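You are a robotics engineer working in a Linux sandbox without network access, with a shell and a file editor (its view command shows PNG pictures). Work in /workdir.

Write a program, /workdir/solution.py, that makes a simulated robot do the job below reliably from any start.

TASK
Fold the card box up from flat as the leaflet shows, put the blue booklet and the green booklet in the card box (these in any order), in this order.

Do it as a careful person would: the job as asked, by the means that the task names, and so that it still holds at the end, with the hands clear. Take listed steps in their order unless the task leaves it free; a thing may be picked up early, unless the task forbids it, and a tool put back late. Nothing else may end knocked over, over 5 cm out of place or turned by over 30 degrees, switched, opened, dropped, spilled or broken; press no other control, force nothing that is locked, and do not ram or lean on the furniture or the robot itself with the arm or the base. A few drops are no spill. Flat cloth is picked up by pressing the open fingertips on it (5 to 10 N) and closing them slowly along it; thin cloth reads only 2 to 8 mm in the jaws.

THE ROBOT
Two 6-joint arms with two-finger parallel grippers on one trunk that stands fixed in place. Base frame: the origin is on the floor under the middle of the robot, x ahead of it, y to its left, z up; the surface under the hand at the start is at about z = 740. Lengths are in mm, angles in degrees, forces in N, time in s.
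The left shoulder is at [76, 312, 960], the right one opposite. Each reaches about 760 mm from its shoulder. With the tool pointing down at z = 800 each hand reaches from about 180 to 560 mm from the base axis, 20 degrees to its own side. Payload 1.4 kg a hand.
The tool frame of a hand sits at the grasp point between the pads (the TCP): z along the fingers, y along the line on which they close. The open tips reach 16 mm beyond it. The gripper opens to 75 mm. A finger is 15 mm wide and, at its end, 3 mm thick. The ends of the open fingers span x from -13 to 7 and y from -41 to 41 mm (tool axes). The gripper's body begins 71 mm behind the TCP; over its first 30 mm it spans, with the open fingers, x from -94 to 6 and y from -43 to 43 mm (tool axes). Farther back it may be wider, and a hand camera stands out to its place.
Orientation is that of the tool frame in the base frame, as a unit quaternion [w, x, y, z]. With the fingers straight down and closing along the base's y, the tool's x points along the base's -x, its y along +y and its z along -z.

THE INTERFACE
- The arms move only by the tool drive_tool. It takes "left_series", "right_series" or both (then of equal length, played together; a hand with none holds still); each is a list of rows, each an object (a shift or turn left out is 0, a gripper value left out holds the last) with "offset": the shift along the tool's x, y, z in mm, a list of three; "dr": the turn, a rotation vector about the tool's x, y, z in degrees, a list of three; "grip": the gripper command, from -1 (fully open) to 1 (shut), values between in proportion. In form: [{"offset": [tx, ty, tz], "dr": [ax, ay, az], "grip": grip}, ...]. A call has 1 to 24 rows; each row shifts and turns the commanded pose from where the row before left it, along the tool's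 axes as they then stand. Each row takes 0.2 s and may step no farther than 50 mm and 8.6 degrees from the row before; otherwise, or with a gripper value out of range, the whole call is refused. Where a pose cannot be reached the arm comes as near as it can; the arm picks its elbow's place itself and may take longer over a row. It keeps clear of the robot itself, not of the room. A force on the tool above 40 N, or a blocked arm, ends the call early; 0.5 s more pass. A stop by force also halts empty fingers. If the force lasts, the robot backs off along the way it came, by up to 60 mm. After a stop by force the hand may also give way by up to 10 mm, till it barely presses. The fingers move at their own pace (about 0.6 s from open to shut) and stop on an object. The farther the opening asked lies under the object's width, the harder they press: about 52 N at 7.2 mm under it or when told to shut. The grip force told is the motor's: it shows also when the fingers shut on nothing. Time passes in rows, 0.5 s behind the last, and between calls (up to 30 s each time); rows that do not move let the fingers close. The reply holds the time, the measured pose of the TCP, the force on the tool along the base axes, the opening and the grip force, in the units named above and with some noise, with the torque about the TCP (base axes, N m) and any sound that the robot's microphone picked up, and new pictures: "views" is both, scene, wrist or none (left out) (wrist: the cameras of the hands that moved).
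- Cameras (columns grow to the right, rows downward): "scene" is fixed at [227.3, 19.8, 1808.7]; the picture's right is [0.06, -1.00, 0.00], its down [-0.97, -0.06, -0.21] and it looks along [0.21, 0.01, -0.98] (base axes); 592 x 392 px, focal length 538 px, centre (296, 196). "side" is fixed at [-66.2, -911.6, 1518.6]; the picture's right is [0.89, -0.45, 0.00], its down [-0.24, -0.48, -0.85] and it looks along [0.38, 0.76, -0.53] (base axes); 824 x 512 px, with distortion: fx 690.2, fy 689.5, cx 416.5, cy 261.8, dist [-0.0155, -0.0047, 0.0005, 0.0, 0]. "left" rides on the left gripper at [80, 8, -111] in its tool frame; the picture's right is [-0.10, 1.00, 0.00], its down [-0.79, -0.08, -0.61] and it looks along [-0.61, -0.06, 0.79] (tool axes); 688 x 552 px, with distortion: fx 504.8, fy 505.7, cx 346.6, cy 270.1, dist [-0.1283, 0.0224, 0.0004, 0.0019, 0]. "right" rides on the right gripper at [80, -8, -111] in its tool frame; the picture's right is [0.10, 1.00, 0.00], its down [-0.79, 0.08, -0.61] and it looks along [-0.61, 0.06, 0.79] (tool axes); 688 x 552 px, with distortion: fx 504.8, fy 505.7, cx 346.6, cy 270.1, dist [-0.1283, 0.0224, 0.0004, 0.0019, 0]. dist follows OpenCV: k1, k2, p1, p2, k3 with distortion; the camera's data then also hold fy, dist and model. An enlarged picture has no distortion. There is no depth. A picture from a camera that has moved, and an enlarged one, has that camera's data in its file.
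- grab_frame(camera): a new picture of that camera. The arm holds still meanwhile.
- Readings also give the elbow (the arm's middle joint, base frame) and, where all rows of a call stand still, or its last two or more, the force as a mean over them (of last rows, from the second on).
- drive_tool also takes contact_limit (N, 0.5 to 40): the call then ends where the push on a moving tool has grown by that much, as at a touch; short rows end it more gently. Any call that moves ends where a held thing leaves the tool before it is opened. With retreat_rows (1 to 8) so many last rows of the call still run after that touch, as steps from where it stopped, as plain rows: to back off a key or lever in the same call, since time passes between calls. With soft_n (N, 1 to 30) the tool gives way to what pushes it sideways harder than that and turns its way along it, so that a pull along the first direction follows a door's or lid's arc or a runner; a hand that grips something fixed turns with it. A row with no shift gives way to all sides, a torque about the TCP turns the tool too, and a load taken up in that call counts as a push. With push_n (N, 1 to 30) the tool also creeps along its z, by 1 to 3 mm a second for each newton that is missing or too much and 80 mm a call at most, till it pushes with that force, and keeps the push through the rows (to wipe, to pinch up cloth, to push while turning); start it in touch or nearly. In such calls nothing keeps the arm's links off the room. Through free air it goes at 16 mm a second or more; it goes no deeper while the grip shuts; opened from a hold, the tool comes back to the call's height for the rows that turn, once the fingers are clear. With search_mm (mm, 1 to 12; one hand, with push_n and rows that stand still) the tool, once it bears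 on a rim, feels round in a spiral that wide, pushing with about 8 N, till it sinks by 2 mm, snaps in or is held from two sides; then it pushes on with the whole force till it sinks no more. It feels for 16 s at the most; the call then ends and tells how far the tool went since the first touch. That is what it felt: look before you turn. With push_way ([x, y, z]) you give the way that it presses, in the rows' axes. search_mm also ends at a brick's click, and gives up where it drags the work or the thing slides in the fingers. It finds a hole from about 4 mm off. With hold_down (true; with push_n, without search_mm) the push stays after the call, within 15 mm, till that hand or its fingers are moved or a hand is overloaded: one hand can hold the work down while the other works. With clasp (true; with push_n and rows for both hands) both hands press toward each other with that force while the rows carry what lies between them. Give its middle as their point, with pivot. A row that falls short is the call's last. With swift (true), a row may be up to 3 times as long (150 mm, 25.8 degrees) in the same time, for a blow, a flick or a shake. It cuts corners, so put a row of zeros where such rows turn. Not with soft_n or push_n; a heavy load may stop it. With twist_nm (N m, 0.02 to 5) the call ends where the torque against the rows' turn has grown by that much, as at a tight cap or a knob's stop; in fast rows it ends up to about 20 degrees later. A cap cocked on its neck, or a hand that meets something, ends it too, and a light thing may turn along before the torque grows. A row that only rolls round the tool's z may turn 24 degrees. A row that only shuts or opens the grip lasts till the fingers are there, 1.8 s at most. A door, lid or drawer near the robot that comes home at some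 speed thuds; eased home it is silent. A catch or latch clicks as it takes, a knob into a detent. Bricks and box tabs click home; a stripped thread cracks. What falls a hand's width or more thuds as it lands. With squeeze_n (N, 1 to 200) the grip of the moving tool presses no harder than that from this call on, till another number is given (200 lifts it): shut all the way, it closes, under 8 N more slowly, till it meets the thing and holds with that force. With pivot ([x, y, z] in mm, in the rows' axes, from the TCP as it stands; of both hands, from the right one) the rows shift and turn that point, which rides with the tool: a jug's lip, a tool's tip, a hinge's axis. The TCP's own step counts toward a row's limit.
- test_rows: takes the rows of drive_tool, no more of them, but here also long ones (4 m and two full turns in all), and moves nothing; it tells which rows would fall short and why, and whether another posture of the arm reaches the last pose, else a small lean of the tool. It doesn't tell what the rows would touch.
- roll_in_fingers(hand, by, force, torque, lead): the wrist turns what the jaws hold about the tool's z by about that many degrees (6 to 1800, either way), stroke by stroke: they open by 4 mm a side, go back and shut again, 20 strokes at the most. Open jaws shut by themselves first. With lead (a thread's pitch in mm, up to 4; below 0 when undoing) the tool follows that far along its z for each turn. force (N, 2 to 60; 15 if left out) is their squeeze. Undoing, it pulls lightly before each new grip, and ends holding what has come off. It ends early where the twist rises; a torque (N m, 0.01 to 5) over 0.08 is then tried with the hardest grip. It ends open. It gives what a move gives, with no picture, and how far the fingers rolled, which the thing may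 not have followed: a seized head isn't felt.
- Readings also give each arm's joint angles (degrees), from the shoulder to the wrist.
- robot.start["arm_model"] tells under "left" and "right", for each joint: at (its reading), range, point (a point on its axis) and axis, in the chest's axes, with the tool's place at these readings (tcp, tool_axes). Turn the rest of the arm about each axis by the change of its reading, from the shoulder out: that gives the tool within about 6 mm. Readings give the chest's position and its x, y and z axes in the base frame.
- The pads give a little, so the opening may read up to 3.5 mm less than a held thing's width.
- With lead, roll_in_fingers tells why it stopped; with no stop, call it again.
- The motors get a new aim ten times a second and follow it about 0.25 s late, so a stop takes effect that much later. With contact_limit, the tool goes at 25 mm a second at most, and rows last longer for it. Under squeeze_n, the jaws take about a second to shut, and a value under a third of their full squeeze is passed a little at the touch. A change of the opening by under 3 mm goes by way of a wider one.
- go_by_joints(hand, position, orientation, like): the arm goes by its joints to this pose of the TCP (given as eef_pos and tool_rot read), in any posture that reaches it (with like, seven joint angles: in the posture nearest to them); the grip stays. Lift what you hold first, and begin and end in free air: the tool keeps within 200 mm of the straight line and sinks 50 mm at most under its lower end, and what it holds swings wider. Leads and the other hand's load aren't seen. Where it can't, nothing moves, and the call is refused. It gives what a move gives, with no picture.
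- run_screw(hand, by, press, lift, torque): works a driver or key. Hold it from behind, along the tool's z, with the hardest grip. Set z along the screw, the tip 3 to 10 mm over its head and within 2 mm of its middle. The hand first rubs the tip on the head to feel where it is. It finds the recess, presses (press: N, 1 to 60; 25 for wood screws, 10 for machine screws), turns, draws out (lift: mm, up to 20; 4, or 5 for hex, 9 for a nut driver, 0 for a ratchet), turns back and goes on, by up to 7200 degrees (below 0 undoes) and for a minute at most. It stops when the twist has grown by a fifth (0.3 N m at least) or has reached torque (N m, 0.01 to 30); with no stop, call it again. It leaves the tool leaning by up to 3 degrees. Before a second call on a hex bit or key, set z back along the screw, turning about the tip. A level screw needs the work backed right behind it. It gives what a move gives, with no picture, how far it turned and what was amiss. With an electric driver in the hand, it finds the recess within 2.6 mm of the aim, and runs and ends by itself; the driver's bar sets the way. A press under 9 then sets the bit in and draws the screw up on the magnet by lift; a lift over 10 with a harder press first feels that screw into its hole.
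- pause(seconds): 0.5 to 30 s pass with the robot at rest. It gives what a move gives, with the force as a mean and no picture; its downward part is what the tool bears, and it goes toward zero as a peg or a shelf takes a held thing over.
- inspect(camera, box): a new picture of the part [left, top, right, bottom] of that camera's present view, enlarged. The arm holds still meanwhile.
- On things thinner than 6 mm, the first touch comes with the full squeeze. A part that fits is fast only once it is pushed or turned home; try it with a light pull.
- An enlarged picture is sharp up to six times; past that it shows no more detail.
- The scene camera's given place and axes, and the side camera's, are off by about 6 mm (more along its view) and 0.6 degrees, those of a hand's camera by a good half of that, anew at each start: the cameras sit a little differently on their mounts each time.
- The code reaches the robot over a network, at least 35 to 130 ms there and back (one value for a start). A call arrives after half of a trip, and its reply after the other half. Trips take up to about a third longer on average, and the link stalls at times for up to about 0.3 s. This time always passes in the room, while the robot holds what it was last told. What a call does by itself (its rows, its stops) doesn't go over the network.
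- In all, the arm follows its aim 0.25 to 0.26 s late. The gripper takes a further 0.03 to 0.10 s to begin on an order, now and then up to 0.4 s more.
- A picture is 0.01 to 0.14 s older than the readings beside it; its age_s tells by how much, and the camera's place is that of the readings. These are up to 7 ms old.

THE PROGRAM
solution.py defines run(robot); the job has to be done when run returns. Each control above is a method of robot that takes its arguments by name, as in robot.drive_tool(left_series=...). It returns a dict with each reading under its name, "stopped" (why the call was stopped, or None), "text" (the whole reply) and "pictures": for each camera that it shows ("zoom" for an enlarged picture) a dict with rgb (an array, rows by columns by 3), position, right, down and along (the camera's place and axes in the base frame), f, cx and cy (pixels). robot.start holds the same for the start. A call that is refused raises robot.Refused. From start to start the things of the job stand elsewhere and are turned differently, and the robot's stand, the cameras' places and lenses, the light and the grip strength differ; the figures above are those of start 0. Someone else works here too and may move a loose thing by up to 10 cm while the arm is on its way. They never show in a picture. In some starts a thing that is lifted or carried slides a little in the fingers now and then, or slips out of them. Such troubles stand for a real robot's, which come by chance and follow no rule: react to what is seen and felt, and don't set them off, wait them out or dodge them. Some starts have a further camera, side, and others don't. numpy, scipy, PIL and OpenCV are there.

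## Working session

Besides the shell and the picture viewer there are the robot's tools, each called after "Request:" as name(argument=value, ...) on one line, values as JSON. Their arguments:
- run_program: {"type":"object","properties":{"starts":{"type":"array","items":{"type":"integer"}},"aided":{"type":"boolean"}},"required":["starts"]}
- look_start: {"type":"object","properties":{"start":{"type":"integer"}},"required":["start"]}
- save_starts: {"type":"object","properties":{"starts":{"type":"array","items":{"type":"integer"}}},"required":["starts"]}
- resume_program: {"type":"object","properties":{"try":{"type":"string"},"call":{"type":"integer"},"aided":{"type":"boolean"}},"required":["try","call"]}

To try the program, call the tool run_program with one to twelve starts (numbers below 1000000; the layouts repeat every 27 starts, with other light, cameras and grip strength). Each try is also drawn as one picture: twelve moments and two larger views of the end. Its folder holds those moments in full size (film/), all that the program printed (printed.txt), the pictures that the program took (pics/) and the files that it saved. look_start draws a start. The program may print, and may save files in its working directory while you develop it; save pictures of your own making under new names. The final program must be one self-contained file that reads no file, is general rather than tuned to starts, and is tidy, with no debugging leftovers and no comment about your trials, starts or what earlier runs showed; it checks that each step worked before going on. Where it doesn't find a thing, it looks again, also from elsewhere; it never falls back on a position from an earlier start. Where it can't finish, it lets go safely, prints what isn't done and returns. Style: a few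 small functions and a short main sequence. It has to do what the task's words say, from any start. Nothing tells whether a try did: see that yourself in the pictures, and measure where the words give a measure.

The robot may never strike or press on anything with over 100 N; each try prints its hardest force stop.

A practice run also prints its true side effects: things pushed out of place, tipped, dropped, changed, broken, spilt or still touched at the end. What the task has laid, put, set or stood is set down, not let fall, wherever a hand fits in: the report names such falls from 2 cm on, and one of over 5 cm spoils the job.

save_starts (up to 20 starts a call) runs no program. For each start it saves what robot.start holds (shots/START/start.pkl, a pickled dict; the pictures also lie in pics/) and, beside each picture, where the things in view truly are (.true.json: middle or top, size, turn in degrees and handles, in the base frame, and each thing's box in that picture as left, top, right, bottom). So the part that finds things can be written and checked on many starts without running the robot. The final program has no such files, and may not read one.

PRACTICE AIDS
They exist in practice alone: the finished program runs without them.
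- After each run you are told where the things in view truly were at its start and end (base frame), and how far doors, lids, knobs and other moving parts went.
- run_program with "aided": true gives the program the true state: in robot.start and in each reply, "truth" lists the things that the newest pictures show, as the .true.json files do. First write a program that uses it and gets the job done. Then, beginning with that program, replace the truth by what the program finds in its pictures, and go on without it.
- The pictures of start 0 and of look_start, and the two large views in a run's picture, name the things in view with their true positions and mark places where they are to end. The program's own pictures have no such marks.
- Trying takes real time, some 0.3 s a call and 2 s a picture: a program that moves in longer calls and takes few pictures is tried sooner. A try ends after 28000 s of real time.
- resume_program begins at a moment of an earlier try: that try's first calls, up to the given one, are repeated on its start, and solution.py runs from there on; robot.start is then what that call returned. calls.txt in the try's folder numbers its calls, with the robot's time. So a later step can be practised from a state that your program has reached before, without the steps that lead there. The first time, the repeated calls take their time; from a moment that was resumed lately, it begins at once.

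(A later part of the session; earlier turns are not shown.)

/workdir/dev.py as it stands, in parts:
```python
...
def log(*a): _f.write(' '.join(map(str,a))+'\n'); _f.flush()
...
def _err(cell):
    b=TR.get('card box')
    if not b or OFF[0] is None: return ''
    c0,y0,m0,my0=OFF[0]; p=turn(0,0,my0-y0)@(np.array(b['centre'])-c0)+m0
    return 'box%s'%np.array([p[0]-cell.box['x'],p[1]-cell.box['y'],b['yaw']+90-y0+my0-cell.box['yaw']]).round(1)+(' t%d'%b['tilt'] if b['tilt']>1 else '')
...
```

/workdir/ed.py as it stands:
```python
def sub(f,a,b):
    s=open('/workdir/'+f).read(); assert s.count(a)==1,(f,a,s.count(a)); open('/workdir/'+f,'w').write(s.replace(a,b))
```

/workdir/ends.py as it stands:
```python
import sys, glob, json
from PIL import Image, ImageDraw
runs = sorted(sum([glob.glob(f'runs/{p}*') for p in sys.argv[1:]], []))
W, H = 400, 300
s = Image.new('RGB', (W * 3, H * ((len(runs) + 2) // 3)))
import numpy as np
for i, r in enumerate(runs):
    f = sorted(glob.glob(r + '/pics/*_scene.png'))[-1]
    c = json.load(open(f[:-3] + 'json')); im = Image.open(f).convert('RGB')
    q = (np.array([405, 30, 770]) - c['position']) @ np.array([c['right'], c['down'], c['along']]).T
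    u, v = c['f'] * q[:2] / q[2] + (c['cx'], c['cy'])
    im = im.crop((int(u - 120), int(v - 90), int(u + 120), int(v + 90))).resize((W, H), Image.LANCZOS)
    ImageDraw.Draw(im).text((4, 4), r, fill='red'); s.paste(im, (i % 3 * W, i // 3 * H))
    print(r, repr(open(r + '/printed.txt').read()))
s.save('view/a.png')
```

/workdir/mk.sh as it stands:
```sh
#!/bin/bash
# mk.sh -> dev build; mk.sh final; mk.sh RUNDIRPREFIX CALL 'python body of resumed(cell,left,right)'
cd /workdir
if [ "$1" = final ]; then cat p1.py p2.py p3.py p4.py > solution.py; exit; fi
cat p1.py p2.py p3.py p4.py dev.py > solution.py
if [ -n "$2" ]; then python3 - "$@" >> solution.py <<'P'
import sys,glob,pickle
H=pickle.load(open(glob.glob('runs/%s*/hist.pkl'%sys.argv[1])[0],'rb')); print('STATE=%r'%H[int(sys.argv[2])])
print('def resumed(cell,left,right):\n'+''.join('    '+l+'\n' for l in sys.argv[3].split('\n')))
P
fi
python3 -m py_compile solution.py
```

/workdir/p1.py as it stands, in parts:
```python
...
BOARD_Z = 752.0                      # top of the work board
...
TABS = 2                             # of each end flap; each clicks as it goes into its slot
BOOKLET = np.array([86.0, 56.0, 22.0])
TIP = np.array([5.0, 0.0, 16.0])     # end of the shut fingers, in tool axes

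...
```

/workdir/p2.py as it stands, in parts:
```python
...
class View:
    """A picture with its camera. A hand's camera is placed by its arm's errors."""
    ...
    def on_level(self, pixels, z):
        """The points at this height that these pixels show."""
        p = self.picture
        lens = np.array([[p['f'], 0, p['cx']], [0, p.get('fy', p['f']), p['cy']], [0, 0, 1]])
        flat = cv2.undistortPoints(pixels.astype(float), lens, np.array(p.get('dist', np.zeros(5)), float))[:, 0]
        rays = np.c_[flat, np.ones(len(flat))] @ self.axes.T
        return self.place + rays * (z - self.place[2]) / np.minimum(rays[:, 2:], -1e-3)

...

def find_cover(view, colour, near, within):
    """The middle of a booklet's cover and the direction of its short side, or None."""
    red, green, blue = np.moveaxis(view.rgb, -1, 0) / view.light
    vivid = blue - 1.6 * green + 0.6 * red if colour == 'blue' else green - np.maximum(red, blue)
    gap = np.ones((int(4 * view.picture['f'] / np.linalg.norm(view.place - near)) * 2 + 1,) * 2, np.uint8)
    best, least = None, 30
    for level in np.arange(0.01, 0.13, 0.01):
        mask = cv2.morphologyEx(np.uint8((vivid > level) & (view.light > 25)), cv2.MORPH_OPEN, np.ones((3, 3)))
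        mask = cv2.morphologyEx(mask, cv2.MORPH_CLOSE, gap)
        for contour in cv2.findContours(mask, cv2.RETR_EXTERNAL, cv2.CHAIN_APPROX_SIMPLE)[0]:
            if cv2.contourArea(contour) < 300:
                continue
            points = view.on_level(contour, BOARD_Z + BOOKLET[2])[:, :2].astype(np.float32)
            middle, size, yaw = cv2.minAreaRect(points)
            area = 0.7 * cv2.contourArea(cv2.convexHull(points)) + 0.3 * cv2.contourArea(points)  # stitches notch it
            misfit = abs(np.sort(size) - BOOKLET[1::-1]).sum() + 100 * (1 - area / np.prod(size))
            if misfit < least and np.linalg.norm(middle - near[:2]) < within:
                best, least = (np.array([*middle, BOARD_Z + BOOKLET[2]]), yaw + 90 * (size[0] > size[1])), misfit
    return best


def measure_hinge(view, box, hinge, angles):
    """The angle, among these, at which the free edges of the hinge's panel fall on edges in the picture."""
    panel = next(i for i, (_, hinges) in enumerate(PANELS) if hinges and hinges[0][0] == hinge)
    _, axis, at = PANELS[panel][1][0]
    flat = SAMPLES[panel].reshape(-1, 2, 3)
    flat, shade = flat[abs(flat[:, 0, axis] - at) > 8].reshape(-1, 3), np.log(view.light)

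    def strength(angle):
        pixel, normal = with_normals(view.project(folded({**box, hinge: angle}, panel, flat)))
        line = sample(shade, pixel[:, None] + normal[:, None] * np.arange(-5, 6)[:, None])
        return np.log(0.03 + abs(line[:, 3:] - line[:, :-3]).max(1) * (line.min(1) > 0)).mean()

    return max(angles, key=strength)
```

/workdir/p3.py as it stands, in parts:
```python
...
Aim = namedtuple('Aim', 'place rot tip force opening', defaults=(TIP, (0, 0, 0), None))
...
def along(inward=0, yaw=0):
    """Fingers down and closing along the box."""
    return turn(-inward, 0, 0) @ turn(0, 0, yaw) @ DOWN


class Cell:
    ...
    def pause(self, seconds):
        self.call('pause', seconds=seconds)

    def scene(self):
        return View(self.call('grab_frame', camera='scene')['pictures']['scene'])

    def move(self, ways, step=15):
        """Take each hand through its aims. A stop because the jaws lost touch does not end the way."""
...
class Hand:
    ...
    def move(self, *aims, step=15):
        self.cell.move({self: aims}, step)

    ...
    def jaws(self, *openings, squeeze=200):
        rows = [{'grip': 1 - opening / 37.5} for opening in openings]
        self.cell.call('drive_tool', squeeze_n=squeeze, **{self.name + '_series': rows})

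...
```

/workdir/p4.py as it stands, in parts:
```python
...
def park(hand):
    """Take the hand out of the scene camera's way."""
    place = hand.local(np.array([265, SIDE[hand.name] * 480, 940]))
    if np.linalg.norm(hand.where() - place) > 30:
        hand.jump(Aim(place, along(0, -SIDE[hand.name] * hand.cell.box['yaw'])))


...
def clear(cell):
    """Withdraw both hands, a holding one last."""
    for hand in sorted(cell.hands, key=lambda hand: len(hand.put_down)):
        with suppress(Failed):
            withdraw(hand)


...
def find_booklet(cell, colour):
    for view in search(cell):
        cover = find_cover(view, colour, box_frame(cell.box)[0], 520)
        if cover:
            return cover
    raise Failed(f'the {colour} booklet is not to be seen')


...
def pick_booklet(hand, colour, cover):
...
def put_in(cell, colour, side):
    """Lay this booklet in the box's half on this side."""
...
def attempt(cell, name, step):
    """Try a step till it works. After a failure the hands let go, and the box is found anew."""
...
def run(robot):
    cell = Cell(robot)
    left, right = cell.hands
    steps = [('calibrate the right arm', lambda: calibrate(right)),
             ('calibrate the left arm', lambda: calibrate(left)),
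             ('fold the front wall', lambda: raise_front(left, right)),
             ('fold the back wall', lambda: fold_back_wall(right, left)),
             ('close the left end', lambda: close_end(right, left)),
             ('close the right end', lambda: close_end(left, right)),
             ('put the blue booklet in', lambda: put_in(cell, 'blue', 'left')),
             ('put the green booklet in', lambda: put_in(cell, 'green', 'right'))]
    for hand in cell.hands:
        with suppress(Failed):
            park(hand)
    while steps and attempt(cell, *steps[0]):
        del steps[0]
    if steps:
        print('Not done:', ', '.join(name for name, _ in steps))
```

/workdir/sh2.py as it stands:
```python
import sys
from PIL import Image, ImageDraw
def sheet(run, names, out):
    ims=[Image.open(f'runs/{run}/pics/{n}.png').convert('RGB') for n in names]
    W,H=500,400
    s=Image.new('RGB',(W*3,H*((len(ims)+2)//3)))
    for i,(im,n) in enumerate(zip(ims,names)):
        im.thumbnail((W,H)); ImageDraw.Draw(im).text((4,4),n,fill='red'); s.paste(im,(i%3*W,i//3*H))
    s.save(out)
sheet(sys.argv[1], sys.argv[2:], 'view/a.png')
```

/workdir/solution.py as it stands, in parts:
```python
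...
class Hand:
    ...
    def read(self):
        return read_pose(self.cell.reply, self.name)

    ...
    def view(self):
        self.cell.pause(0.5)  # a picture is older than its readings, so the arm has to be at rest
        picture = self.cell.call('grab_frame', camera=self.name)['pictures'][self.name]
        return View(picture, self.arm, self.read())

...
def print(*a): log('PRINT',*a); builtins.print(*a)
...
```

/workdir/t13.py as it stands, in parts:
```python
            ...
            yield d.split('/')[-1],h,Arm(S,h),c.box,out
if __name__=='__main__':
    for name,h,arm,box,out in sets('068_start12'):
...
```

```bash
cd /workdir && cut -c1-130 runs/079_start130/log.txt; ls runs/079_start130/pics | grep png | tr '\n' ' '; python3 sh2.py 079_start130 $(ls runs/079_start130/pics | grep png | grep -v ^000 | sed 's/.png//' | sed -n '2,4p')
```

```text
221 resumed:1 l [19 112 74] e [-1 0 -2] op56.2 lbe89 lwt80 low89 liw98 lfe89 bw89 fw89 rbe89 riw97 rwt81 row89 box[-1.1 -0.6 0.3]
222 resumed:1 l op74.8  box[-1.1 -0.6 0.3]
223 withdraw:8 l op74.8  box[-1.1 -0.6 0.3]
224 withdraw:11 l [14 111 132] e [-1 -1 -2] op74.8  box[-1.1 -0.6 0.3]
225 park:4 l [-80 468 187] e [1 1 -1] op74.8  box[-1.1 -0.6 0.3]
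DROPPED [([384.0, 190.0, 763.0], 180)]
226 FIT n [255, 259]  [362.7 16.6 2.1] box[-0.9 -0.2 0.2]
227 COVER blue [379.9 184 774] err [0.8 -1.5] 0 z 763.0 tilt 180
228 pick_book:1 l op74.8  box[-0.9 -0.2 0.2]
229 pick_book:2 l [10 165 102] e [2 -2 2] op74.8  box[-0.9 -0.2 0.2]
231 COVER blue [377.2 183.4 774] err [3.6 -0.9] 0 z 763.0 tilt 180
232 pick_book:7 l [21 165 65] e [0 -2 1] op74.8  box[-0.9 -0.2 0.2]
234 COVER blue [377.7 182.8 774] err [3 -0.3] 0 z 763.0 tilt 180
235 pick_book:7 l [20 164 65] e [-1 -1 1] op74.8  box[-0.9 -0.2 0.2]
236 lower:2 l [22 164 37] e [1 -1 2] op74.8  box[-0.9 -0.2 0.2]
237 lower:2 l [22 163 -1] e [1 -2 9] op74.8  box[-0.9 -0.2 0.2]
238 pick_book:10 l [20 165 0] e [-2 -1 -3] op74.8  box[-0.9 -0.2 0.2]
239 pick_book:11 l op56.1  box[-0.9 -0.2 0.2]
240 lay_bookl:3 l [20 165 71] e [-1 -1 -5] op56.1  box[-0.9 -0.2 0.2]
241 lay_bookl:5 l [-1 37 75] e [-1 1 -1] op56.1 rfe89 box[-0.9 -0.2 0.2]
242 lower:2 l [1 36 29] e [1 0 1] op56.1  box[-0.9 -0.2 0.2]
243 lay_bookl:9 l [1 36 6] e [1 0 1] op56.1  box[-0.9 -0.2 0.2]
244 lay_bookl:12 l op64.1  box[-0.9 0.8 0.2]
245 lay_bookl:13 l [-13 37 97] e [2 1 -3] op64.1  box[-0.9 0.8 0.2]
246 park:4 l [-79 468 187] e [1 1 -1] op64.1  box[-0.9 0.8 0.2]
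247 FIT n [254, 251]  [362.5 18.1 2.1] box[-0.7 -0.7 0.3]
248 COVER blue [362.9 55.1 774] err [1.7 -0.7] -1 z 766.0 tilt 180
RESULT True
END 248  [3 37 13] [94 -291 10]
265_scene.png 266_scene.png 270_left.png 273_left.png 287_scene.png 288_scene.png 
```

View /workdir/view/a.png

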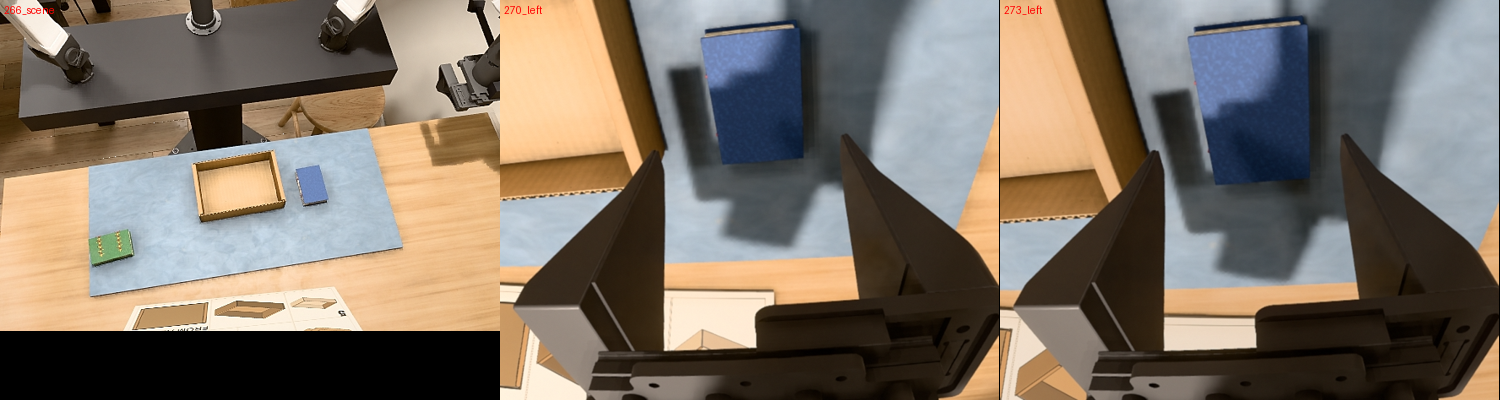

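```bash
cd /workdir && cat > dropt.sh <<'E'
#!/bin/bash
# dropt.sh '[(x,y,yaw),...]' : practice only - let go of the carried booklet there, then run the recovery
./mk.sh 074_start130 220 "for k,(x,y,yaw) in enumerate($1):
    if k:
        pick_booklet(left,'blue',find_booklet(cell,'blue')); left.move(left.put_down[0],step=20)
    cell.laid.clear()
    left.move(Aim((x,y,76),along(0,yaw),(0,0,16)),step=25); left.jaws(75,75); left.put_down=[]
    clear(cell); cell.scene()
    t=TR['blue booklet']; b=TR['card box']
    log('DROPPED', (x,y,yaw), np.array(t['centre'])-b['centre'], 'tilt',t['tilt'],'yaw',t['yaw'])
    ok=attempt(cell,'put the blue booklet in',lambda: put_in(cell,'blue','left'))
    t=TR['blue booklet']; b=TR['card box']
    log('RESULT',ok, np.array(t['centre'])-b['centre'], 'tilt',t['tilt'],'yaw',t['yaw'], 'box',b['centre'],b['yaw'])
    if not ok or t['centre'][2]>768: break"
E
./dropt.sh '[(10,125,0),(10,60,10),(10,75,10),(20,118,25),(10,86,10),(10,100,10)]'
```

```text
(no output)
```

Request:
resume_program(try="074_start130", call=220, aided=true)

```text
start 130: the program ran to its end; ended at 509 s after 122 calls; force stops 0; side effects: pocket blue was dropped, not set down; blue booklet was let fall 7 cm into its place; picture: runs/080_start130/film.png
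truly, at the start (base frame, mm): card box middle [412.0, 23.0, 753.0], turned -90.0 degrees; blue booklet middle [470.0, 339.0, 763.0], turned -42.0 degrees; card box inside top [416.0, 23.0, 755.0], turned -90.0 degrees; green booklet middle [458.0, -266.0, 763.0], turned 7.0 degrees; card box right front ear middle [328.0, -94.0, 753.0], turned to 0.0 degrees (shut 90.0, open 0.0); card box left front ear middle [328.0, 140.0, 753.0], turned to 0.0 degrees (shut 90.0, open 0.0); card box right outer wall middle [412.0, -95.0, 753.0], turned to 0.0 degrees (shut 90.0, open 0.0); card box right wall top middle [412.0, -122.0, 753.0], turned to 0.0 degrees (shut 90.0, open 0.0); card box right inner wall middle [412.0, -149.0, 753.0], turned to 0.0 degrees (shut 90.0, open 0.0); card box left outer wall middle [412.0, 140.0, 753.0], turned to 0.0 degrees (shut 90.0, open 0.0); card box front wall middle [326.0, 23.0, 753.0], turned to 0.0 degrees (shut 90.0, open 0.0); card box left wall top middle [412.0, 168.0, 753.0], turned to 0.0 degrees (shut 90.0, open 0.0); card box left inner wall middle [412.0, 195.0, 753.0], turned to 0.0 degrees (shut 90.0, open 0.0); blue work board middle [402.0, 23.0, 746.0], turned -90.0 degrees; card box right back ear middle [496.0, -94.0, 753.0], turned to 0.0 degrees (shut 90.0, open 0.0); card box left back ear middle [496.0, 140.0, 753.0], turned to 0.0 degrees (shut 90.0, open 0.0)
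truly, at the end (base frame, mm): card box middle [334.0, -215.0, 753.0], turned -88.0 degrees; blue booklet middle [345.0, -91.0, 763.0], turned -88.0 degrees; card box inside top [338.0, -215.0, 755.0], turned -88.0 degrees; green booklet middle [458.0, -266.0, 763.0], turned 7.0 degrees; card box right wall top middle [336.0, -305.0, 802.0], turned to 81.2 degrees (shut 90.0, open 0.0); card box right outer wall middle [337.0, -309.0, 778.0], turned to 89.5 degrees (shut 90.0, open 0.0); card box right inner wall middle [336.0, -301.0, 779.0], turned to 97.8 degrees (shut 90.0, open 0.0); card box front wall middle [272.0, -217.0, 778.0], turned to 89.4 degrees (shut 90.0, open 0.0); card box back wall middle [396.0, -213.0, 778.0], turned to 89.5 degrees (shut 90.0, open 0.0); card box left wall top middle [331.0, -125.0, 802.0], turned to 87.6 degrees (shut 90.0, open 0.0); blue paste cloth middle [582.0, -620.0, 767.0], its own corners [[643.0, -620.0, 755.0], [602.0, -696.0, 746.0], [651.0, -654.0, 746.0], [542.0, -529.0, 741.0]], 20% lying open; card box left inner wall middle [331.0, -129.0, 778.0], turned to 91.6 degrees (shut 90.0, open 0.0); card box left outer wall middle [331.0, -122.0, 778.0], turned to 89.4 degrees (shut 90.0, open 0.0); card box left back ear middle [366.0, -124.0, 777.0], turned to 89.5 degrees (shut 90.0, open 0.0)
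truly, parts that move: card box right front ear turns from 90 (shut) to 0 (open) degrees: 0 at the start, 0 to 0 on the way, 0 at the end; card box left front ear turns from 90 (shut) to 0 (open) degrees: 0 at the start, 0 to 90.1 on the way, 89.5 at the end; card box right outer wall turns from 90 (shut) to 0 (open) degrees: 0 at the start, 0 to 89.5 on the way, 89.5 at the end; card box right wall top turns from 90 (shut) to 0 (open) degrees: 0 at the start, 0 to 81.2 on the way, 81.2 at the end; card box right inner wall turns from 90 (shut) to 0 (open) degrees: 0 at the start, 0 to 97.9 on the way, 97.8 at the end; card box left outer wall turns from 90 (shut) to 0 (open) degrees: 0 at the start, 0 to 90.5 on the way, 89.4 at the end; card box front wall turns from 90 (shut) to 0 (open) degrees: 0 at the start, 0 to 89.8 on the way, 89.4 at the end; card box left wall top turns from 90 (shut) to 0 (open) degrees: 0 at the start, 0 to 88.2 on the way, 87.6 at the end
Trying to put the blue booklet in: something is in the way
Trying to put the blue booklet in: something is in the way
Trying to put the blue booklet in: something is in the way
Trying to put the blue booklet in: the blue booklet does not lie in the box
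Trying to put the blue booklet in: the blue booklet does not lie in the box
Trying to put the blue booklet in: the blue booklet does not lie in the box
```

```bash
cd /workdir && r=$(ls -d runs/*_start130 | tail -1); echo $r; grep -E "DROPPED|RESULT|PRINT|STOP|COVER" $r/log.txt | cut -c1-130
```

```text
runs/080_start130
DROPPED (10, 125, 0) [10 125 10] tilt 0 yaw -88.0
228 COVER blue [370.6 145.1 774] err [0.4 -3.6] 0 z 763.0 tilt 0
232 COVER blue [368.4 142.9 774] err [2.6 -1.4] -1 z 763.0 tilt 0
235 COVER blue [368.8 142.1 774] err [2.2 -0.6] -1 z 763.0 tilt 0
PRINT Trying to put the blue booklet in: something is in the way
243 COVER blue [370.7 145.2 774] err [0.3 -3.7] 0 z 763.0 tilt 0
247 COVER blue [368.4 143 774] err [2.6 -1.5] -1 z 763.0 tilt 0
250 COVER blue [368.7 141.9 774] err [2.2 -0.4] -1 z 763.0 tilt 0
PRINT Trying to put the blue booklet in: something is in the way
258 COVER blue [370.8 145 774] err [0.2 -3.6] -1 z 763.0 tilt 0
262 COVER blue [368.2 142.8 774] err [2.7 -1.4] -1 z 763.0 tilt 0
265 COVER blue [368.8 142.4 774] err [2.2 -0.9] 0 z 763.0 tilt 0
PRINT Trying to put the blue booklet in: something is in the way
273 COVER blue [370.8 145 774] err [0.2 -3.6] -1 z 763.0 tilt 0
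277 COVER blue [368.1 143.1 774] err [2.9 -1.6] -1 z 763.0 tilt 0
280 COVER blue [368.8 142.2 774] err [2.1 -0.7] -1 z 763.0 tilt 0
294 COVER blue [364.3 62.1 774] err [1.3 -2.7] 0 z 763.0 tilt 0
PRINT Trying to put the blue booklet in: the blue booklet does not lie in the box
297 COVER blue [364.3 62 774] err [1.3 -2.6] 0 z 763.0 tilt 0
301 COVER blue [363.3 60.4 774] err [2.2 -1] -1 z 763.0 tilt 0
304 COVER blue [364.2 59.3 774] err [1.4 0.1] 0 z 763.0 tilt 0
318 COVER blue [355 -19.1 774] err [1 -1.5] 0 z 763.0 tilt 0
PRINT Trying to put the blue booklet in: the blue booklet does not lie in the box
321 COVER blue [355.1 -19.3 774] err [1 -1.3] 1 z 763.0 tilt 0
325 COVER blue [355.9 -20.2 774] err [0.2 -0.5] 0 z 763.0 tilt 0
328 COVER blue [356.7 -21 774] err [-0.6 0.3] 0 z 763.0 tilt 0
342 COVER blue [343 -98.1 774] err [0.6 -0.7] 0 z 763.0 tilt 0
PRINT Trying to put the blue booklet in: the blue booklet does not lie in the box
RESULT False [11 124 10] tilt 0 yaw -88.0 box [334.0, -215.0, 753.0] -88.0
```

```bash
cd /workdir
grep -E " (28[0-9]|29[0-2]) |^28[0-9]|^29[0-2]" runs/080_start130/log.txt | cut -c1-110 | head -14
grep -B8 PRINT runs/067_start8/log.txt | cut -c1-100
cat > drop2.sh <<'E'
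#!/bin/bash
# drop2.sh '(x,y,yaw)' '(x,y,yaw)' : practice only - let go of both booklets there
./mk.sh 074_start130 220 "for hand,c,(x,y,yaw) in ((left,'blue',$1),(right,'green',$2)):
    if c=='green':
        pick_booklet(hand,c,find_booklet(cell,c)); hand.move(hand.put_down[0],step=20)
    hand.move(Aim((x,y,76),along(0,yaw),(0,0,16)),step=25); hand.jaws(75,75); hand.put_down=[]
    hand.move(Aim((x,y,140),along(0,yaw),(0,0,16)),step=25); park(hand)
cell.scene(); cell.pause(0.5); cell.pause(0.5); b=TR['card box']
for c in ('blue','green'):
    t=TR[c+' booklet']; log('DROPPED', N[0], c, np.array(t['centre'])-b['centre'], 'tilt',t['tilt'],'yaw',t['yaw'])"
E
chmod +x drop2.sh; ./drop2.sh '(5,62,8)' '(8,80,12)'
```

```text
280 COVER blue [368.8 142.2 774] err [2.1 -0.7] -1 z 763.0 tilt 0
281 pick_book:7 l [9 124 65] e [-2 -1 1] op75.2  box[-1.3 -0.8 0.2]
282 lower:2 l [10 123 37] e [0 -2 2] op75.2  box[-1.3 -0.8 0.2]
283 lower:2 l [11 123 2] e [0 -2 12] op75.1  box[-1.3 0.2 0.2]
284 pick_book:10 l [9 123 3] e [-2 -1 -3] op75.2  box[-1.3 1.2 0.2]
285 pick_book:11 l op65.1  box[-1.4 4.2 0.2]
286 lay_bookl:3 l [8 125 72] e [-2 0 -4] op65.1  box[-1.4 6.2 0.2]
287 lay_bookl:5 l [-1 38 74] e [-1 2 -2] op65.1  box[-7.8 -80.9 0.2]
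288 lower:2 l [-1 37 27] e [-1 1 -1] op65.1  box[-8.8 -80.9 0.2]
289 lay_bookl:9 l [1 36 5] e [1 0 0] op65.1  box[-7.8 -81.9 0.2]
290 lay_bookl:12 l op73.1  box[-7.8 -81.9 0.2]
291 lay_bookl:13 l [-13 36 97] e [2 0 -3] op73.1  box[-7.8 -81.9 0.2]
292 park:4 l [-79 468 186] e [1 2 -2] op73.1  box[-7.8 -81.9 0.2]
238 COVER green [317.2 -229.9 774] err [3.8 1.6] 0 z 763.0 tilt 0
239 pick_book:7 r [-108 241 64] e [0 -2 0] op74.8  box[-2.4 3 -0.2]
241 COVER green [316.9 -229.9 774] err [4.1 1.6] 1 z 763.0 tilt 0
242 pick_book:7 r [-108 242 64] e [1 -1 0] op74.8  box[-2.4 3 -0.2]
243 lower:2 r [-107 242 35] e [1 -1 0] op74.8  box[-2.4 3 -0.2]
244 lower:2 r [-107 243 -2] e [2 -1 8] op74.8  box[-2.4 3 -0.2]
245 pick_book:10 r [-109 244 1] e [-1 1 -1] op74.9  box[-2.4 3 -0.2]
246 pick_book:11 r op0.0  box[-2.4 3 -0.2]
PRINT Trying to put the green booklet in: the booklet is not in the jaws
```

Request:
resume_program(try="074_start130", call=220, aided=true)

```text
start 130: the program ran to its end; ended at 397 s after 25 calls; force stops 0; side effects: pocket blue was dropped, not set down; pocket green was dropped, not set down; blue booklet was let fall 7 cm into its place; green booklet was let fall 5 cm into its place; picture: runs/081_start130/film.png
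truly, at the start (base frame, mm): card box middle [412.0, 23.0, 753.0], turned -90.0 degrees; blue booklet middle [470.0, 339.0, 763.0], turned -42.0 degrees; card box inside top [416.0, 23.0, 755.0], turned -90.0 degrees; green booklet middle [458.0, -266.0, 763.0], turned 7.0 degrees; card box right front ear middle [328.0, -94.0, 753.0], turned to 0.0 degrees (shut 90.0, open 0.0); card box left front ear middle [328.0, 140.0, 753.0], turned to 0.0 degrees (shut 90.0, open 0.0); card box right outer wall middle [412.0, -95.0, 753.0], turned to 0.0 degrees (shut 90.0, open 0.0); card box right wall top middle [412.0, -122.0, 753.0], turned to 0.0 degrees (shut 90.0, open 0.0); card box right inner wall middle [412.0, -149.0, 753.0], turned to 0.0 degrees (shut 90.0, open 0.0); card box left outer wall middle [412.0, 140.0, 753.0], turned to 0.0 degrees (shut 90.0, open 0.0); card box front wall middle [326.0, 23.0, 753.0], turned to 0.0 degrees (shut 90.0, open 0.0); card box left wall top middle [412.0, 168.0, 753.0], turned to 0.0 degrees (shut 90.0, open 0.0); card box left inner wall middle [412.0, 195.0, 753.0], turned to 0.0 degrees (shut 90.0, open 0.0); blue work board middle [402.0, 23.0, 746.0], turned -90.0 degrees; card box right back ear middle [496.0, -94.0, 753.0], turned to 0.0 degrees (shut 90.0, open 0.0); card box left back ear middle [496.0, 140.0, 753.0], turned to 0.0 degrees (shut 90.0, open 0.0)
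truly, at the end (base frame, mm): card box middle [364.0, 24.0, 753.0], turned -88.0 degrees; blue booklet middle [379.0, 32.0, 766.0], turned 91.0 degrees; card box inside top [368.0, 24.0, 755.0], turned -88.0 degrees; green booklet middle [377.0, -41.0, 783.0], turned 103.0 degrees; blue paste cloth middle [582.0, -620.0, 767.0], its own corners [[643.0, -620.0, 755.0], [602.0, -696.0, 746.0], [651.0, -654.0, 746.0], [542.0, -529.0, 741.0]], 20% lying open; card box left wall top middle [362.0, 114.0, 802.0], turned to 80.8 degrees (shut 90.0, open 0.0); card box left outer wall middle [362.0, 118.0, 778.0], turned to 89.5 degrees (shut 90.0, open 0.0); card box left inner wall middle [362.0, 111.0, 779.0], turned to 98.2 degrees (shut 90.0, open 0.0); card box left back ear middle [396.0, 115.0, 776.0], turned to 89.5 degrees (shut 90.0, open 0.0); card box right wall top middle [367.0, -66.0, 802.0], turned to 81.2 degrees (shut 90.0, open 0.0)
truly, parts that move: card box right front ear turns from 90 (shut) to 0 (open) degrees: 0 at the start, 0 to 0 on the way, 0 at the end; card box left front ear turns from 90 (shut) to 0 (open) degrees: 0 at the start, 0 to 0 on the way, 0 at the end; card box right outer wall turns from 90 (shut) to 0 (open) degrees: 0 at the start, 0 to 89.5 on the way, 89.5 at the end; card box right wall top turns from 90 (shut) to 0 (open) degrees: 0 at the start, 0 to 81.2 on the way, 81.2 at the end; card box right inner wall turns from 90 (shut) to 0 (open) degrees: 0 at the start, 0 to 97.9 on the way, 97.9 at the end; card box left outer wall turns from 90 (shut) to 0 (open) degrees: 0 at the start, 0 to 89.5 on the way, 89.5 at the end; card box front wall turns from 90 (shut) to 0 (open) degrees: 0 at the start, 0 to 89.8 on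 the way, 89.8 at the end; card box left wall top turns from 90 (shut) to 0 (open) degrees: 0 at the start, 0 to 80.8 on the way, 80.8 at the end
```

```bash
cd /workdir && ./drop2.sh '(12,92,12)' '(15,103,15)'
```

```text
(no output)
```

Request:
resume_program(try="074_start130", call=220, aided=true)

```text
start 130: the program ran to its end; ended at 396 s after 25 calls; force stops 0; side effects: pocket blue was dropped, not set down; pocket green was dropped, not set down; blue booklet was let fall 5 cm into its place; green booklet was let fall 7 cm into its place; picture: runs/082_start130/film.png
truly, at the start (base frame, mm): card box middle [412.0, 23.0, 753.0], turned -90.0 degrees; blue booklet middle [470.0, 339.0, 763.0], turned -42.0 degrees; card box inside top [416.0, 23.0, 755.0], turned -90.0 degrees; green booklet middle [458.0, -266.0, 763.0], turned 7.0 degrees; card box right front ear middle [328.0, -94.0, 753.0], turned to 0.0 degrees (shut 90.0, open 0.0); card box left front ear middle [328.0, 140.0, 753.0], turned to 0.0 degrees (shut 90.0, open 0.0); card box right outer wall middle [412.0, -95.0, 753.0], turned to 0.0 degrees (shut 90.0, open 0.0); card box right wall top middle [412.0, -122.0, 753.0], turned to 0.0 degrees (shut 90.0, open 0.0); card box right inner wall middle [412.0, -149.0, 753.0], turned to 0.0 degrees (shut 90.0, open 0.0); card box left outer wall middle [412.0, 140.0, 753.0], turned to 0.0 degrees (shut 90.0, open 0.0); card box front wall middle [326.0, 23.0, 753.0], turned to 0.0 degrees (shut 90.0, open 0.0); card box left wall top middle [412.0, 168.0, 753.0], turned to 0.0 degrees (shut 90.0, open 0.0); card box left inner wall middle [412.0, 195.0, 753.0], turned to 0.0 degrees (shut 90.0,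 open 0.0); blue work board middle [402.0, 23.0, 746.0], turned -90.0 degrees; card box right back ear middle [496.0, -94.0, 753.0], turned to 0.0 degrees (shut 90.0, open 0.0); card box left back ear middle [496.0, 140.0, 753.0], turned to 0.0 degrees (shut 90.0, open 0.0)
truly, at the end (base frame, mm): card box middle [364.0, 24.0, 753.0], turned -88.0 degrees; blue booklet middle [369.0, 140.0, 780.0], turned -175.0 degrees; card box inside top [368.0, 24.0, 755.0], turned -88.0 degrees; green booklet middle [367.0, -136.0, 763.0], turned -105.0 degrees; blue paste cloth middle [582.0, -620.0, 767.0], its own corners [[643.0, -620.0, 755.0], [602.0, -696.0, 746.0], [651.0, -654.0, 746.0], [542.0, -529.0, 741.0]], 20% lying open; card box left wall top middle [362.0, 114.0, 802.0], turned to 80.8 degrees (shut 90.0, open 0.0); card box left outer wall middle [362.0, 118.0, 778.0], turned to 89.5 degrees (shut 90.0, open 0.0); card box left inner wall middle [362.0, 111.0, 779.0], turned to 98.2 degrees (shut 90.0, open 0.0); card box left back ear middle [396.0, 115.0, 776.0], turned to 89.5 degrees (shut 90.0, open 0.0); card box right wall top middle [367.0, -66.0, 802.0], turned to 81.2 degrees (shut 90.0, open 0.0)
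truly, parts that move: card box right front ear turns from 90 (shut) to 0 (open) degrees: 0 at the start, 0 to 0 on the way, 0 at the end; card box left front ear turns from 90 (shut) to 0 (open) degrees: 0 at the start, 0 to 0 on the way, 0 at the end; card box right outer wall turns from 90 (shut) to 0 (open) degrees: 0 at the start, 0 to 89.5 on the way, 89.5 at the end; card box right wall top turns from 90 (shut) to 0 (open) degrees: 0 at the start, 0 to 81.2 on the way, 81.2 at the end; card box right inner wall turns from 90 (shut) to 0 (open) degrees: 0 at the start, 0 to 97.9 on the way, 97.8 at the end; card box left outer wall turns from 90 (shut) to 0 (open) degrees: 0 at the start, 0 to 89.5 on the way, 89.5 at the end; card box front wall turns from 90 (shut) to 0 (open) degrees: 0 at the start, 0 to 89.8 on the way, 89.8 at the end; card box left wall top turns from 90 (shut) to 0 (open) degrees: 0 at the start, 0 to 80.8 on the way, 80.8 at the end
```

```bash
cd /workdir && ./drop2.sh '(25,122,25)' '(6,71,5)'
```

```text
(no output)
```

Request:
resume_program(try="074_start130", call=220, aided=true)

```text
start 130: the program ran to its end; ended at 397 s after 25 calls; force stops 0; side effects: pocket green was dropped, not set down; blue booklet was let fall 5 cm into its place; green booklet was let fall 5 cm into its place; picture: runs/083_start130/film.png
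truly, at the start (base frame, mm): card box middle [412.0, 23.0, 753.0], turned -90.0 degrees; blue booklet middle [470.0, 339.0, 763.0], turned -42.0 degrees; card box inside top [416.0, 23.0, 755.0], turned -90.0 degrees; green booklet middle [458.0, -266.0, 763.0], turned 7.0 degrees; card box right front ear middle [328.0, -94.0, 753.0], turned to 0.0 degrees (shut 90.0, open 0.0); card box left front ear middle [328.0, 140.0, 753.0], turned to 0.0 degrees (shut 90.0, open 0.0); card box right outer wall middle [412.0, -95.0, 753.0], turned to 0.0 degrees (shut 90.0, open 0.0); card box right wall top middle [412.0, -122.0, 753.0], turned to 0.0 degrees (shut 90.0, open 0.0); card box right inner wall middle [412.0, -149.0, 753.0], turned to 0.0 degrees (shut 90.0, open 0.0); card box left outer wall middle [412.0, 140.0, 753.0], turned to 0.0 degrees (shut 90.0, open 0.0); card box front wall middle [326.0, 23.0, 753.0], turned to 0.0 degrees (shut 90.0, open 0.0); card box left wall top middle [412.0, 168.0, 753.0], turned to 0.0 degrees (shut 90.0, open 0.0); card box left inner wall middle [412.0, 195.0, 753.0], turned to 0.0 degrees (shut 90.0, open 0.0); blue work board middle [402.0, 23.0, 746.0], turned -90.0 degrees; card box right back ear middle [496.0, -94.0, 753.0], turned to 0.0 degrees (shut 90.0, open 0.0); card box left back ear middle [496.0, 140.0, 753.0], turned to 0.0 degrees (shut 90.0, open 0.0)
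truly, at the end (base frame, mm): card box middle [364.0, 23.0, 753.0], turned -88.0 degrees; blue booklet middle [378.0, 172.0, 780.0], turned 164.0 degrees; card box inside top [368.0, 23.0, 755.0], turned -88.0 degrees; green booklet middle [380.0, -31.0, 783.0], turned -100.0 degrees; blue paste cloth middle [582.0, -620.0, 767.0], its own corners [[643.0, -620.0, 755.0], [602.0, -696.0, 746.0], [651.0, -654.0, 746.0], [542.0, -529.0, 741.0]], 20% lying open; card box left wall top middle [361.0, 113.0, 802.0], turned to 80.8 degrees (shut 90.0, open 0.0); card box left outer wall middle [361.0, 117.0, 778.0], turned to 89.5 degrees (shut 90.0, open 0.0); card box left inner wall middle [361.0, 109.0, 779.0], turned to 98.2 degrees (shut 90.0, open 0.0); card box left back ear middle [396.0, 114.0, 776.0], turned to 89.5 degrees (shut 90.0, open 0.0); card box right wall top middle [367.0, -67.0, 802.0], turned to 81.2 degrees (shut 90.0, open 0.0)
truly, parts that move: card box right front ear turns from 90 (shut) to 0 (open) degrees: 0 at the start, 0 to 0 on the way, 0 at the end; card box left front ear turns from 90 (shut) to 0 (open) degrees: 0 at the start, 0 to 0 on the way, 0 at the end; card box right outer wall turns from 90 (shut) to 0 (open) degrees: 0 at the start, 0 to 89.5 on the way, 89.5 at the end; card box right wall top turns from 90 (shut) to 0 (open) degrees: 0 at the start, 0 to 81.2 on the way, 81.2 at the end; card box right inner wall turns from 90 (shut) to 0 (open) degrees: 0 at the start, 0 to 97.9 on the way, 97.9 at the end; card box left outer wall turns from 90 (shut) to 0 (open) degrees: 0 at the start, 0 to 89.5 on the way, 89.5 at the end; card box front wall turns from 90 (shut) to 0 (open) degrees: 0 at the start, 0 to 89.8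 on the way, 89.8 at the end; card box left wall top turns from 90 (shut) to 0 (open) degrees: 0 at the start, 0 to 80.8 on the way, 80.8 at the end
```

```bash
cd /workdir && grep -H DROPPED runs/08[1-3]*/log.txt; python3 ends.py 081 082 083
```

```text
runs/081_start130/log.txt:DROPPED 245 blue [15 8 13] tilt 180 yaw 91.0
runs/081_start130/log.txt:DROPPED 245 green [13 -65 30] tilt 90 yaw 103.0
runs/082_start130/log.txt:DROPPED 245 blue [5 116 27] tilt 90 yaw -175.0
runs/082_start130/log.txt:DROPPED 245 green [3 -160 10] tilt 180 yaw -105.0
runs/083_start130/log.txt:DROPPED 245 blue [14 149 27] tilt 90 yaw 164.0
runs/083_start130/log.txt:DROPPED 245 green [16 -54 30] tilt 90 yaw -100.0
runs/081_start130 ''
runs/082_start130 ''
runs/083_start130 ''
```

View /workdir/view/a.png

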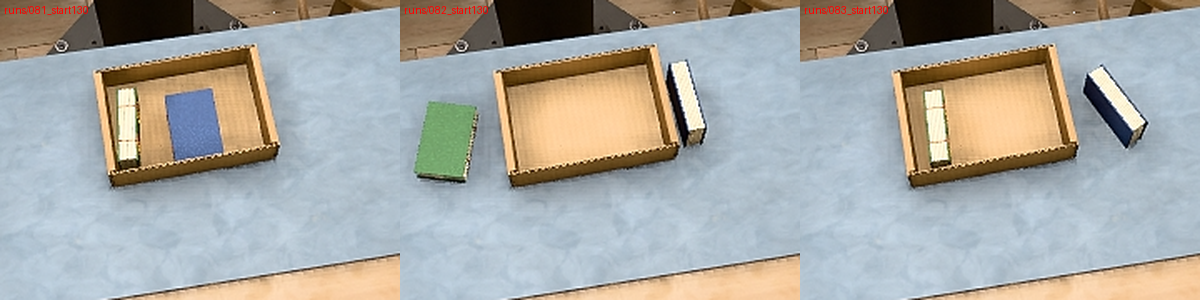

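```bash
cd /workdir
python3 - <<'E'
from ed import sub
s=open('p2.py').read()
a=s.index('def find_cover('); b=s.index('def measure_hinge(')
new='''def find_top(view, masks, block, near, within, least):
    """The middle of a block's top and the direction of its short side, from the mask that fits best, or None."""
    gap = np.ones((int(4 * view.picture['f'] / np.linalg.norm(view.place - near)) * 2 + 1,) * 2, np.uint8)
    best, z = None, BOARD_Z + block[2]
    for mask in masks:
        mask = cv2.morphologyEx(np.uint8(mask), cv2.MORPH_OPEN, np.ones((3, 3)))
        mask = cv2.morphologyEx(mask, cv2.MORPH_CLOSE, gap)
        for contour in cv2.findContours(mask, cv2.RETR_EXTERNAL, cv2.CHAIN_APPROX_SIMPLE)[0]:
            if cv2.contourArea(contour) < 200:
                continue
            points = view.on_level(contour, z)[:, :2].astype(np.float32)
            middle, size, yaw = cv2.minAreaRect(points)
            area = 0.7 * cv2.contourArea(cv2.convexHull(points)) + 0.3 * cv2.contourArea(points)  # stitches notch it
            misfit = abs(np.sort(size) - block[1::-1]).sum() + 100 * (1 - area / np.prod(size))
            if misfit < least and np.linalg.norm(middle - near[:2]) < within:
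                best, least = (np.array([*middle, z]), yaw + 90 * (size[0] > size[1])), misfit
    return best


def find_cover(view, colour, near, within):
    """The top of a booklet that lies flat."""
    red, green, blue = np.moveaxis(view.rgb, -1, 0) / view.light
    vivid = blue - 1.6 * green + 0.6 * red if colour == 'blue' else green - np.maximum(red, blue)
    masks = [(vivid > level) & (view.light > 25) for level in np.arange(0.01, 0.13, 0.01)]
    return find_top(view, masks, BOOKLET, near, within, 30)


def find_pages(view, near):
    """The top of a booklet that stands on its long edge: a pale stripe of pages."""
    return find_top(view, [view.rgb.min(2) > level for level in range(70, 250, 10)], PAGES, near, 190, 20)


'''
open('p2.py','w').write(s[:a]+new+s[b:])
sub('p1.py',"BOOKLET = np.array([86.0, 56.0, 22.0])\n","BOOKLET = np.array([86, 56, 22])     # length, width and height as it lies\nPAGES = np.array([82, 17, 56])       # the same for its pages, when it stands on edge\n")
E
./mk.sh final; cat > t18.py <<'E'
import sys, glob, json, re, numpy as np
from PIL import Image
src=open('solution.py').read().replace("best, least = (np.array([*middle, z]), yaw + 90 * (size[0] > size[1])), misfit","best, least = (np.array([*middle, z]), yaw + 90 * (size[0] > size[1]), round(misfit,1), np.sort(size).round()), misfit").replace('near, 190, 20','near, 300, 40')
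exec(src)
def load(f):
    c=json.load(open(f[:-3]+'json')); c['rgb']=np.array(Image.open(f).convert('RGB')); return View(c)
def one(f):
    v=load(f); near=np.array([400,30,752.])
    return f, find_pages(v,near), find_cover(v,'blue',near,520), find_cover(v,'green',near,520)
if __name__=='__main__':
    from multiprocessing import Pool
    fs=[]
    for r in sorted(sum([glob.glob(f'runs/{p}*') for p in sys.argv[1:]], [])):
        s=[f for f in sorted(glob.glob(r+'/pics/*_scene.png')) if int(f.split('/')[-1][:3])>200]
        fs+=s[-1:] if r[5:8] in('081','082','083') else s[::2]
    print(len(fs))
    for f,p,b,g in Pool(4).map(one,fs):
        if p: print(f[5:].replace('pics/','')[:-10], p[0][:2].round(), round(p[1]), p[2:], '| covers', b and b[2], g and g[2])
E
python3 t18.py 067 068 069 074 075 078 081 082 083
```

```text
133
067_start0/241 [222. 210.] 103 (np.float64(30.3), array([26., 85.])) | covers 7.9 7.4
067_start0/263 [223. 210.] 103 (np.float64(29.7), array([26., 84.])) | covers 6.3 7.4
067_start0/265 [222. 210.] 103 (np.float64(30.2), array([26., 85.])) | covers 6.4 7.4
067_start0/287 [223. 210.] 103 (np.float64(30.0), array([26., 84.])) | covers 6.0 6.0
068_start11/262 [684.  89.] 11 (np.float64(35.8), array([20., 78.])) | covers 8.1 13.5
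074_start130/242 [579.   4.] 178 (np.float64(35.4), array([21., 92.])) | covers 6.1 15.1
075_start2026/248 [ 246. -174.] 39 (np.float64(34.9), array([23., 77.])) | covers 10.6 12.1
075_start2026/260 [ 246. -174.] 39 (np.float64(34.6), array([23., 77.])) | covers 9.3 12.2
075_start2026/262 [ 246. -174.] 39 (np.float64(35.1), array([23., 77.])) | covers 9.2 11.7
075_start2026/284 [179. 170.] 2 (np.float64(22.8), array([14., 81.])) | covers 7.1 11.6
075_start2026/286 [ 246. -174.] 39 (np.float64(34.9), array([23., 77.])) | covers 7.4 12.4
075_start2026/308 [180. 170.] 1 (np.float64(21.9), array([14., 81.])) | covers 6.7 9.7
078_start8100/238 [171. -57.] 180 (np.float64(28.1), array([16., 82.])) | covers 7.7 13.4
078_start8100/260 [171. -58.] 179 (np.float64(28.7), array([17., 80.])) | covers 3.9 13.3
078_start8100/262 [171. -58.] 180 (np.float64(28.8), array([16., 80.])) | covers 5.5 13.6
078_start8100/284 [171. -58.] 179 (np.float64(28.5), array([17., 80.])) | covers 6.0 7.7
078_start8106/247 [181. 151.] 3 (np.float64(25.0), array([14., 84.])) | covers 12.4 5.7
078_start8106/269 [182. 151.] 2 (np.float64(21.2), array([15., 83.])) | covers 5.9 6.6
078_start8106/271 [182. 151.] 2 (np.float64(23.3), array([15., 85.])) | covers 5.5 6.6
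078_start8106/293 [182. 150.] 2 (np.float64(24.3), array([15., 84.])) | covers 6.1 6.2
081_start130/284 [373. -49.] 84 (np.float64(10.2), array([17., 79.])) | covers 8.8 None
082_start130/284 [364. 133.] 94 (np.float64(8.2), array([18., 83.])) | covers None 5.8
083_start130/284 [376. -39.] 89 (np.float64(10.1), array([17., 80.])) | covers None None
```

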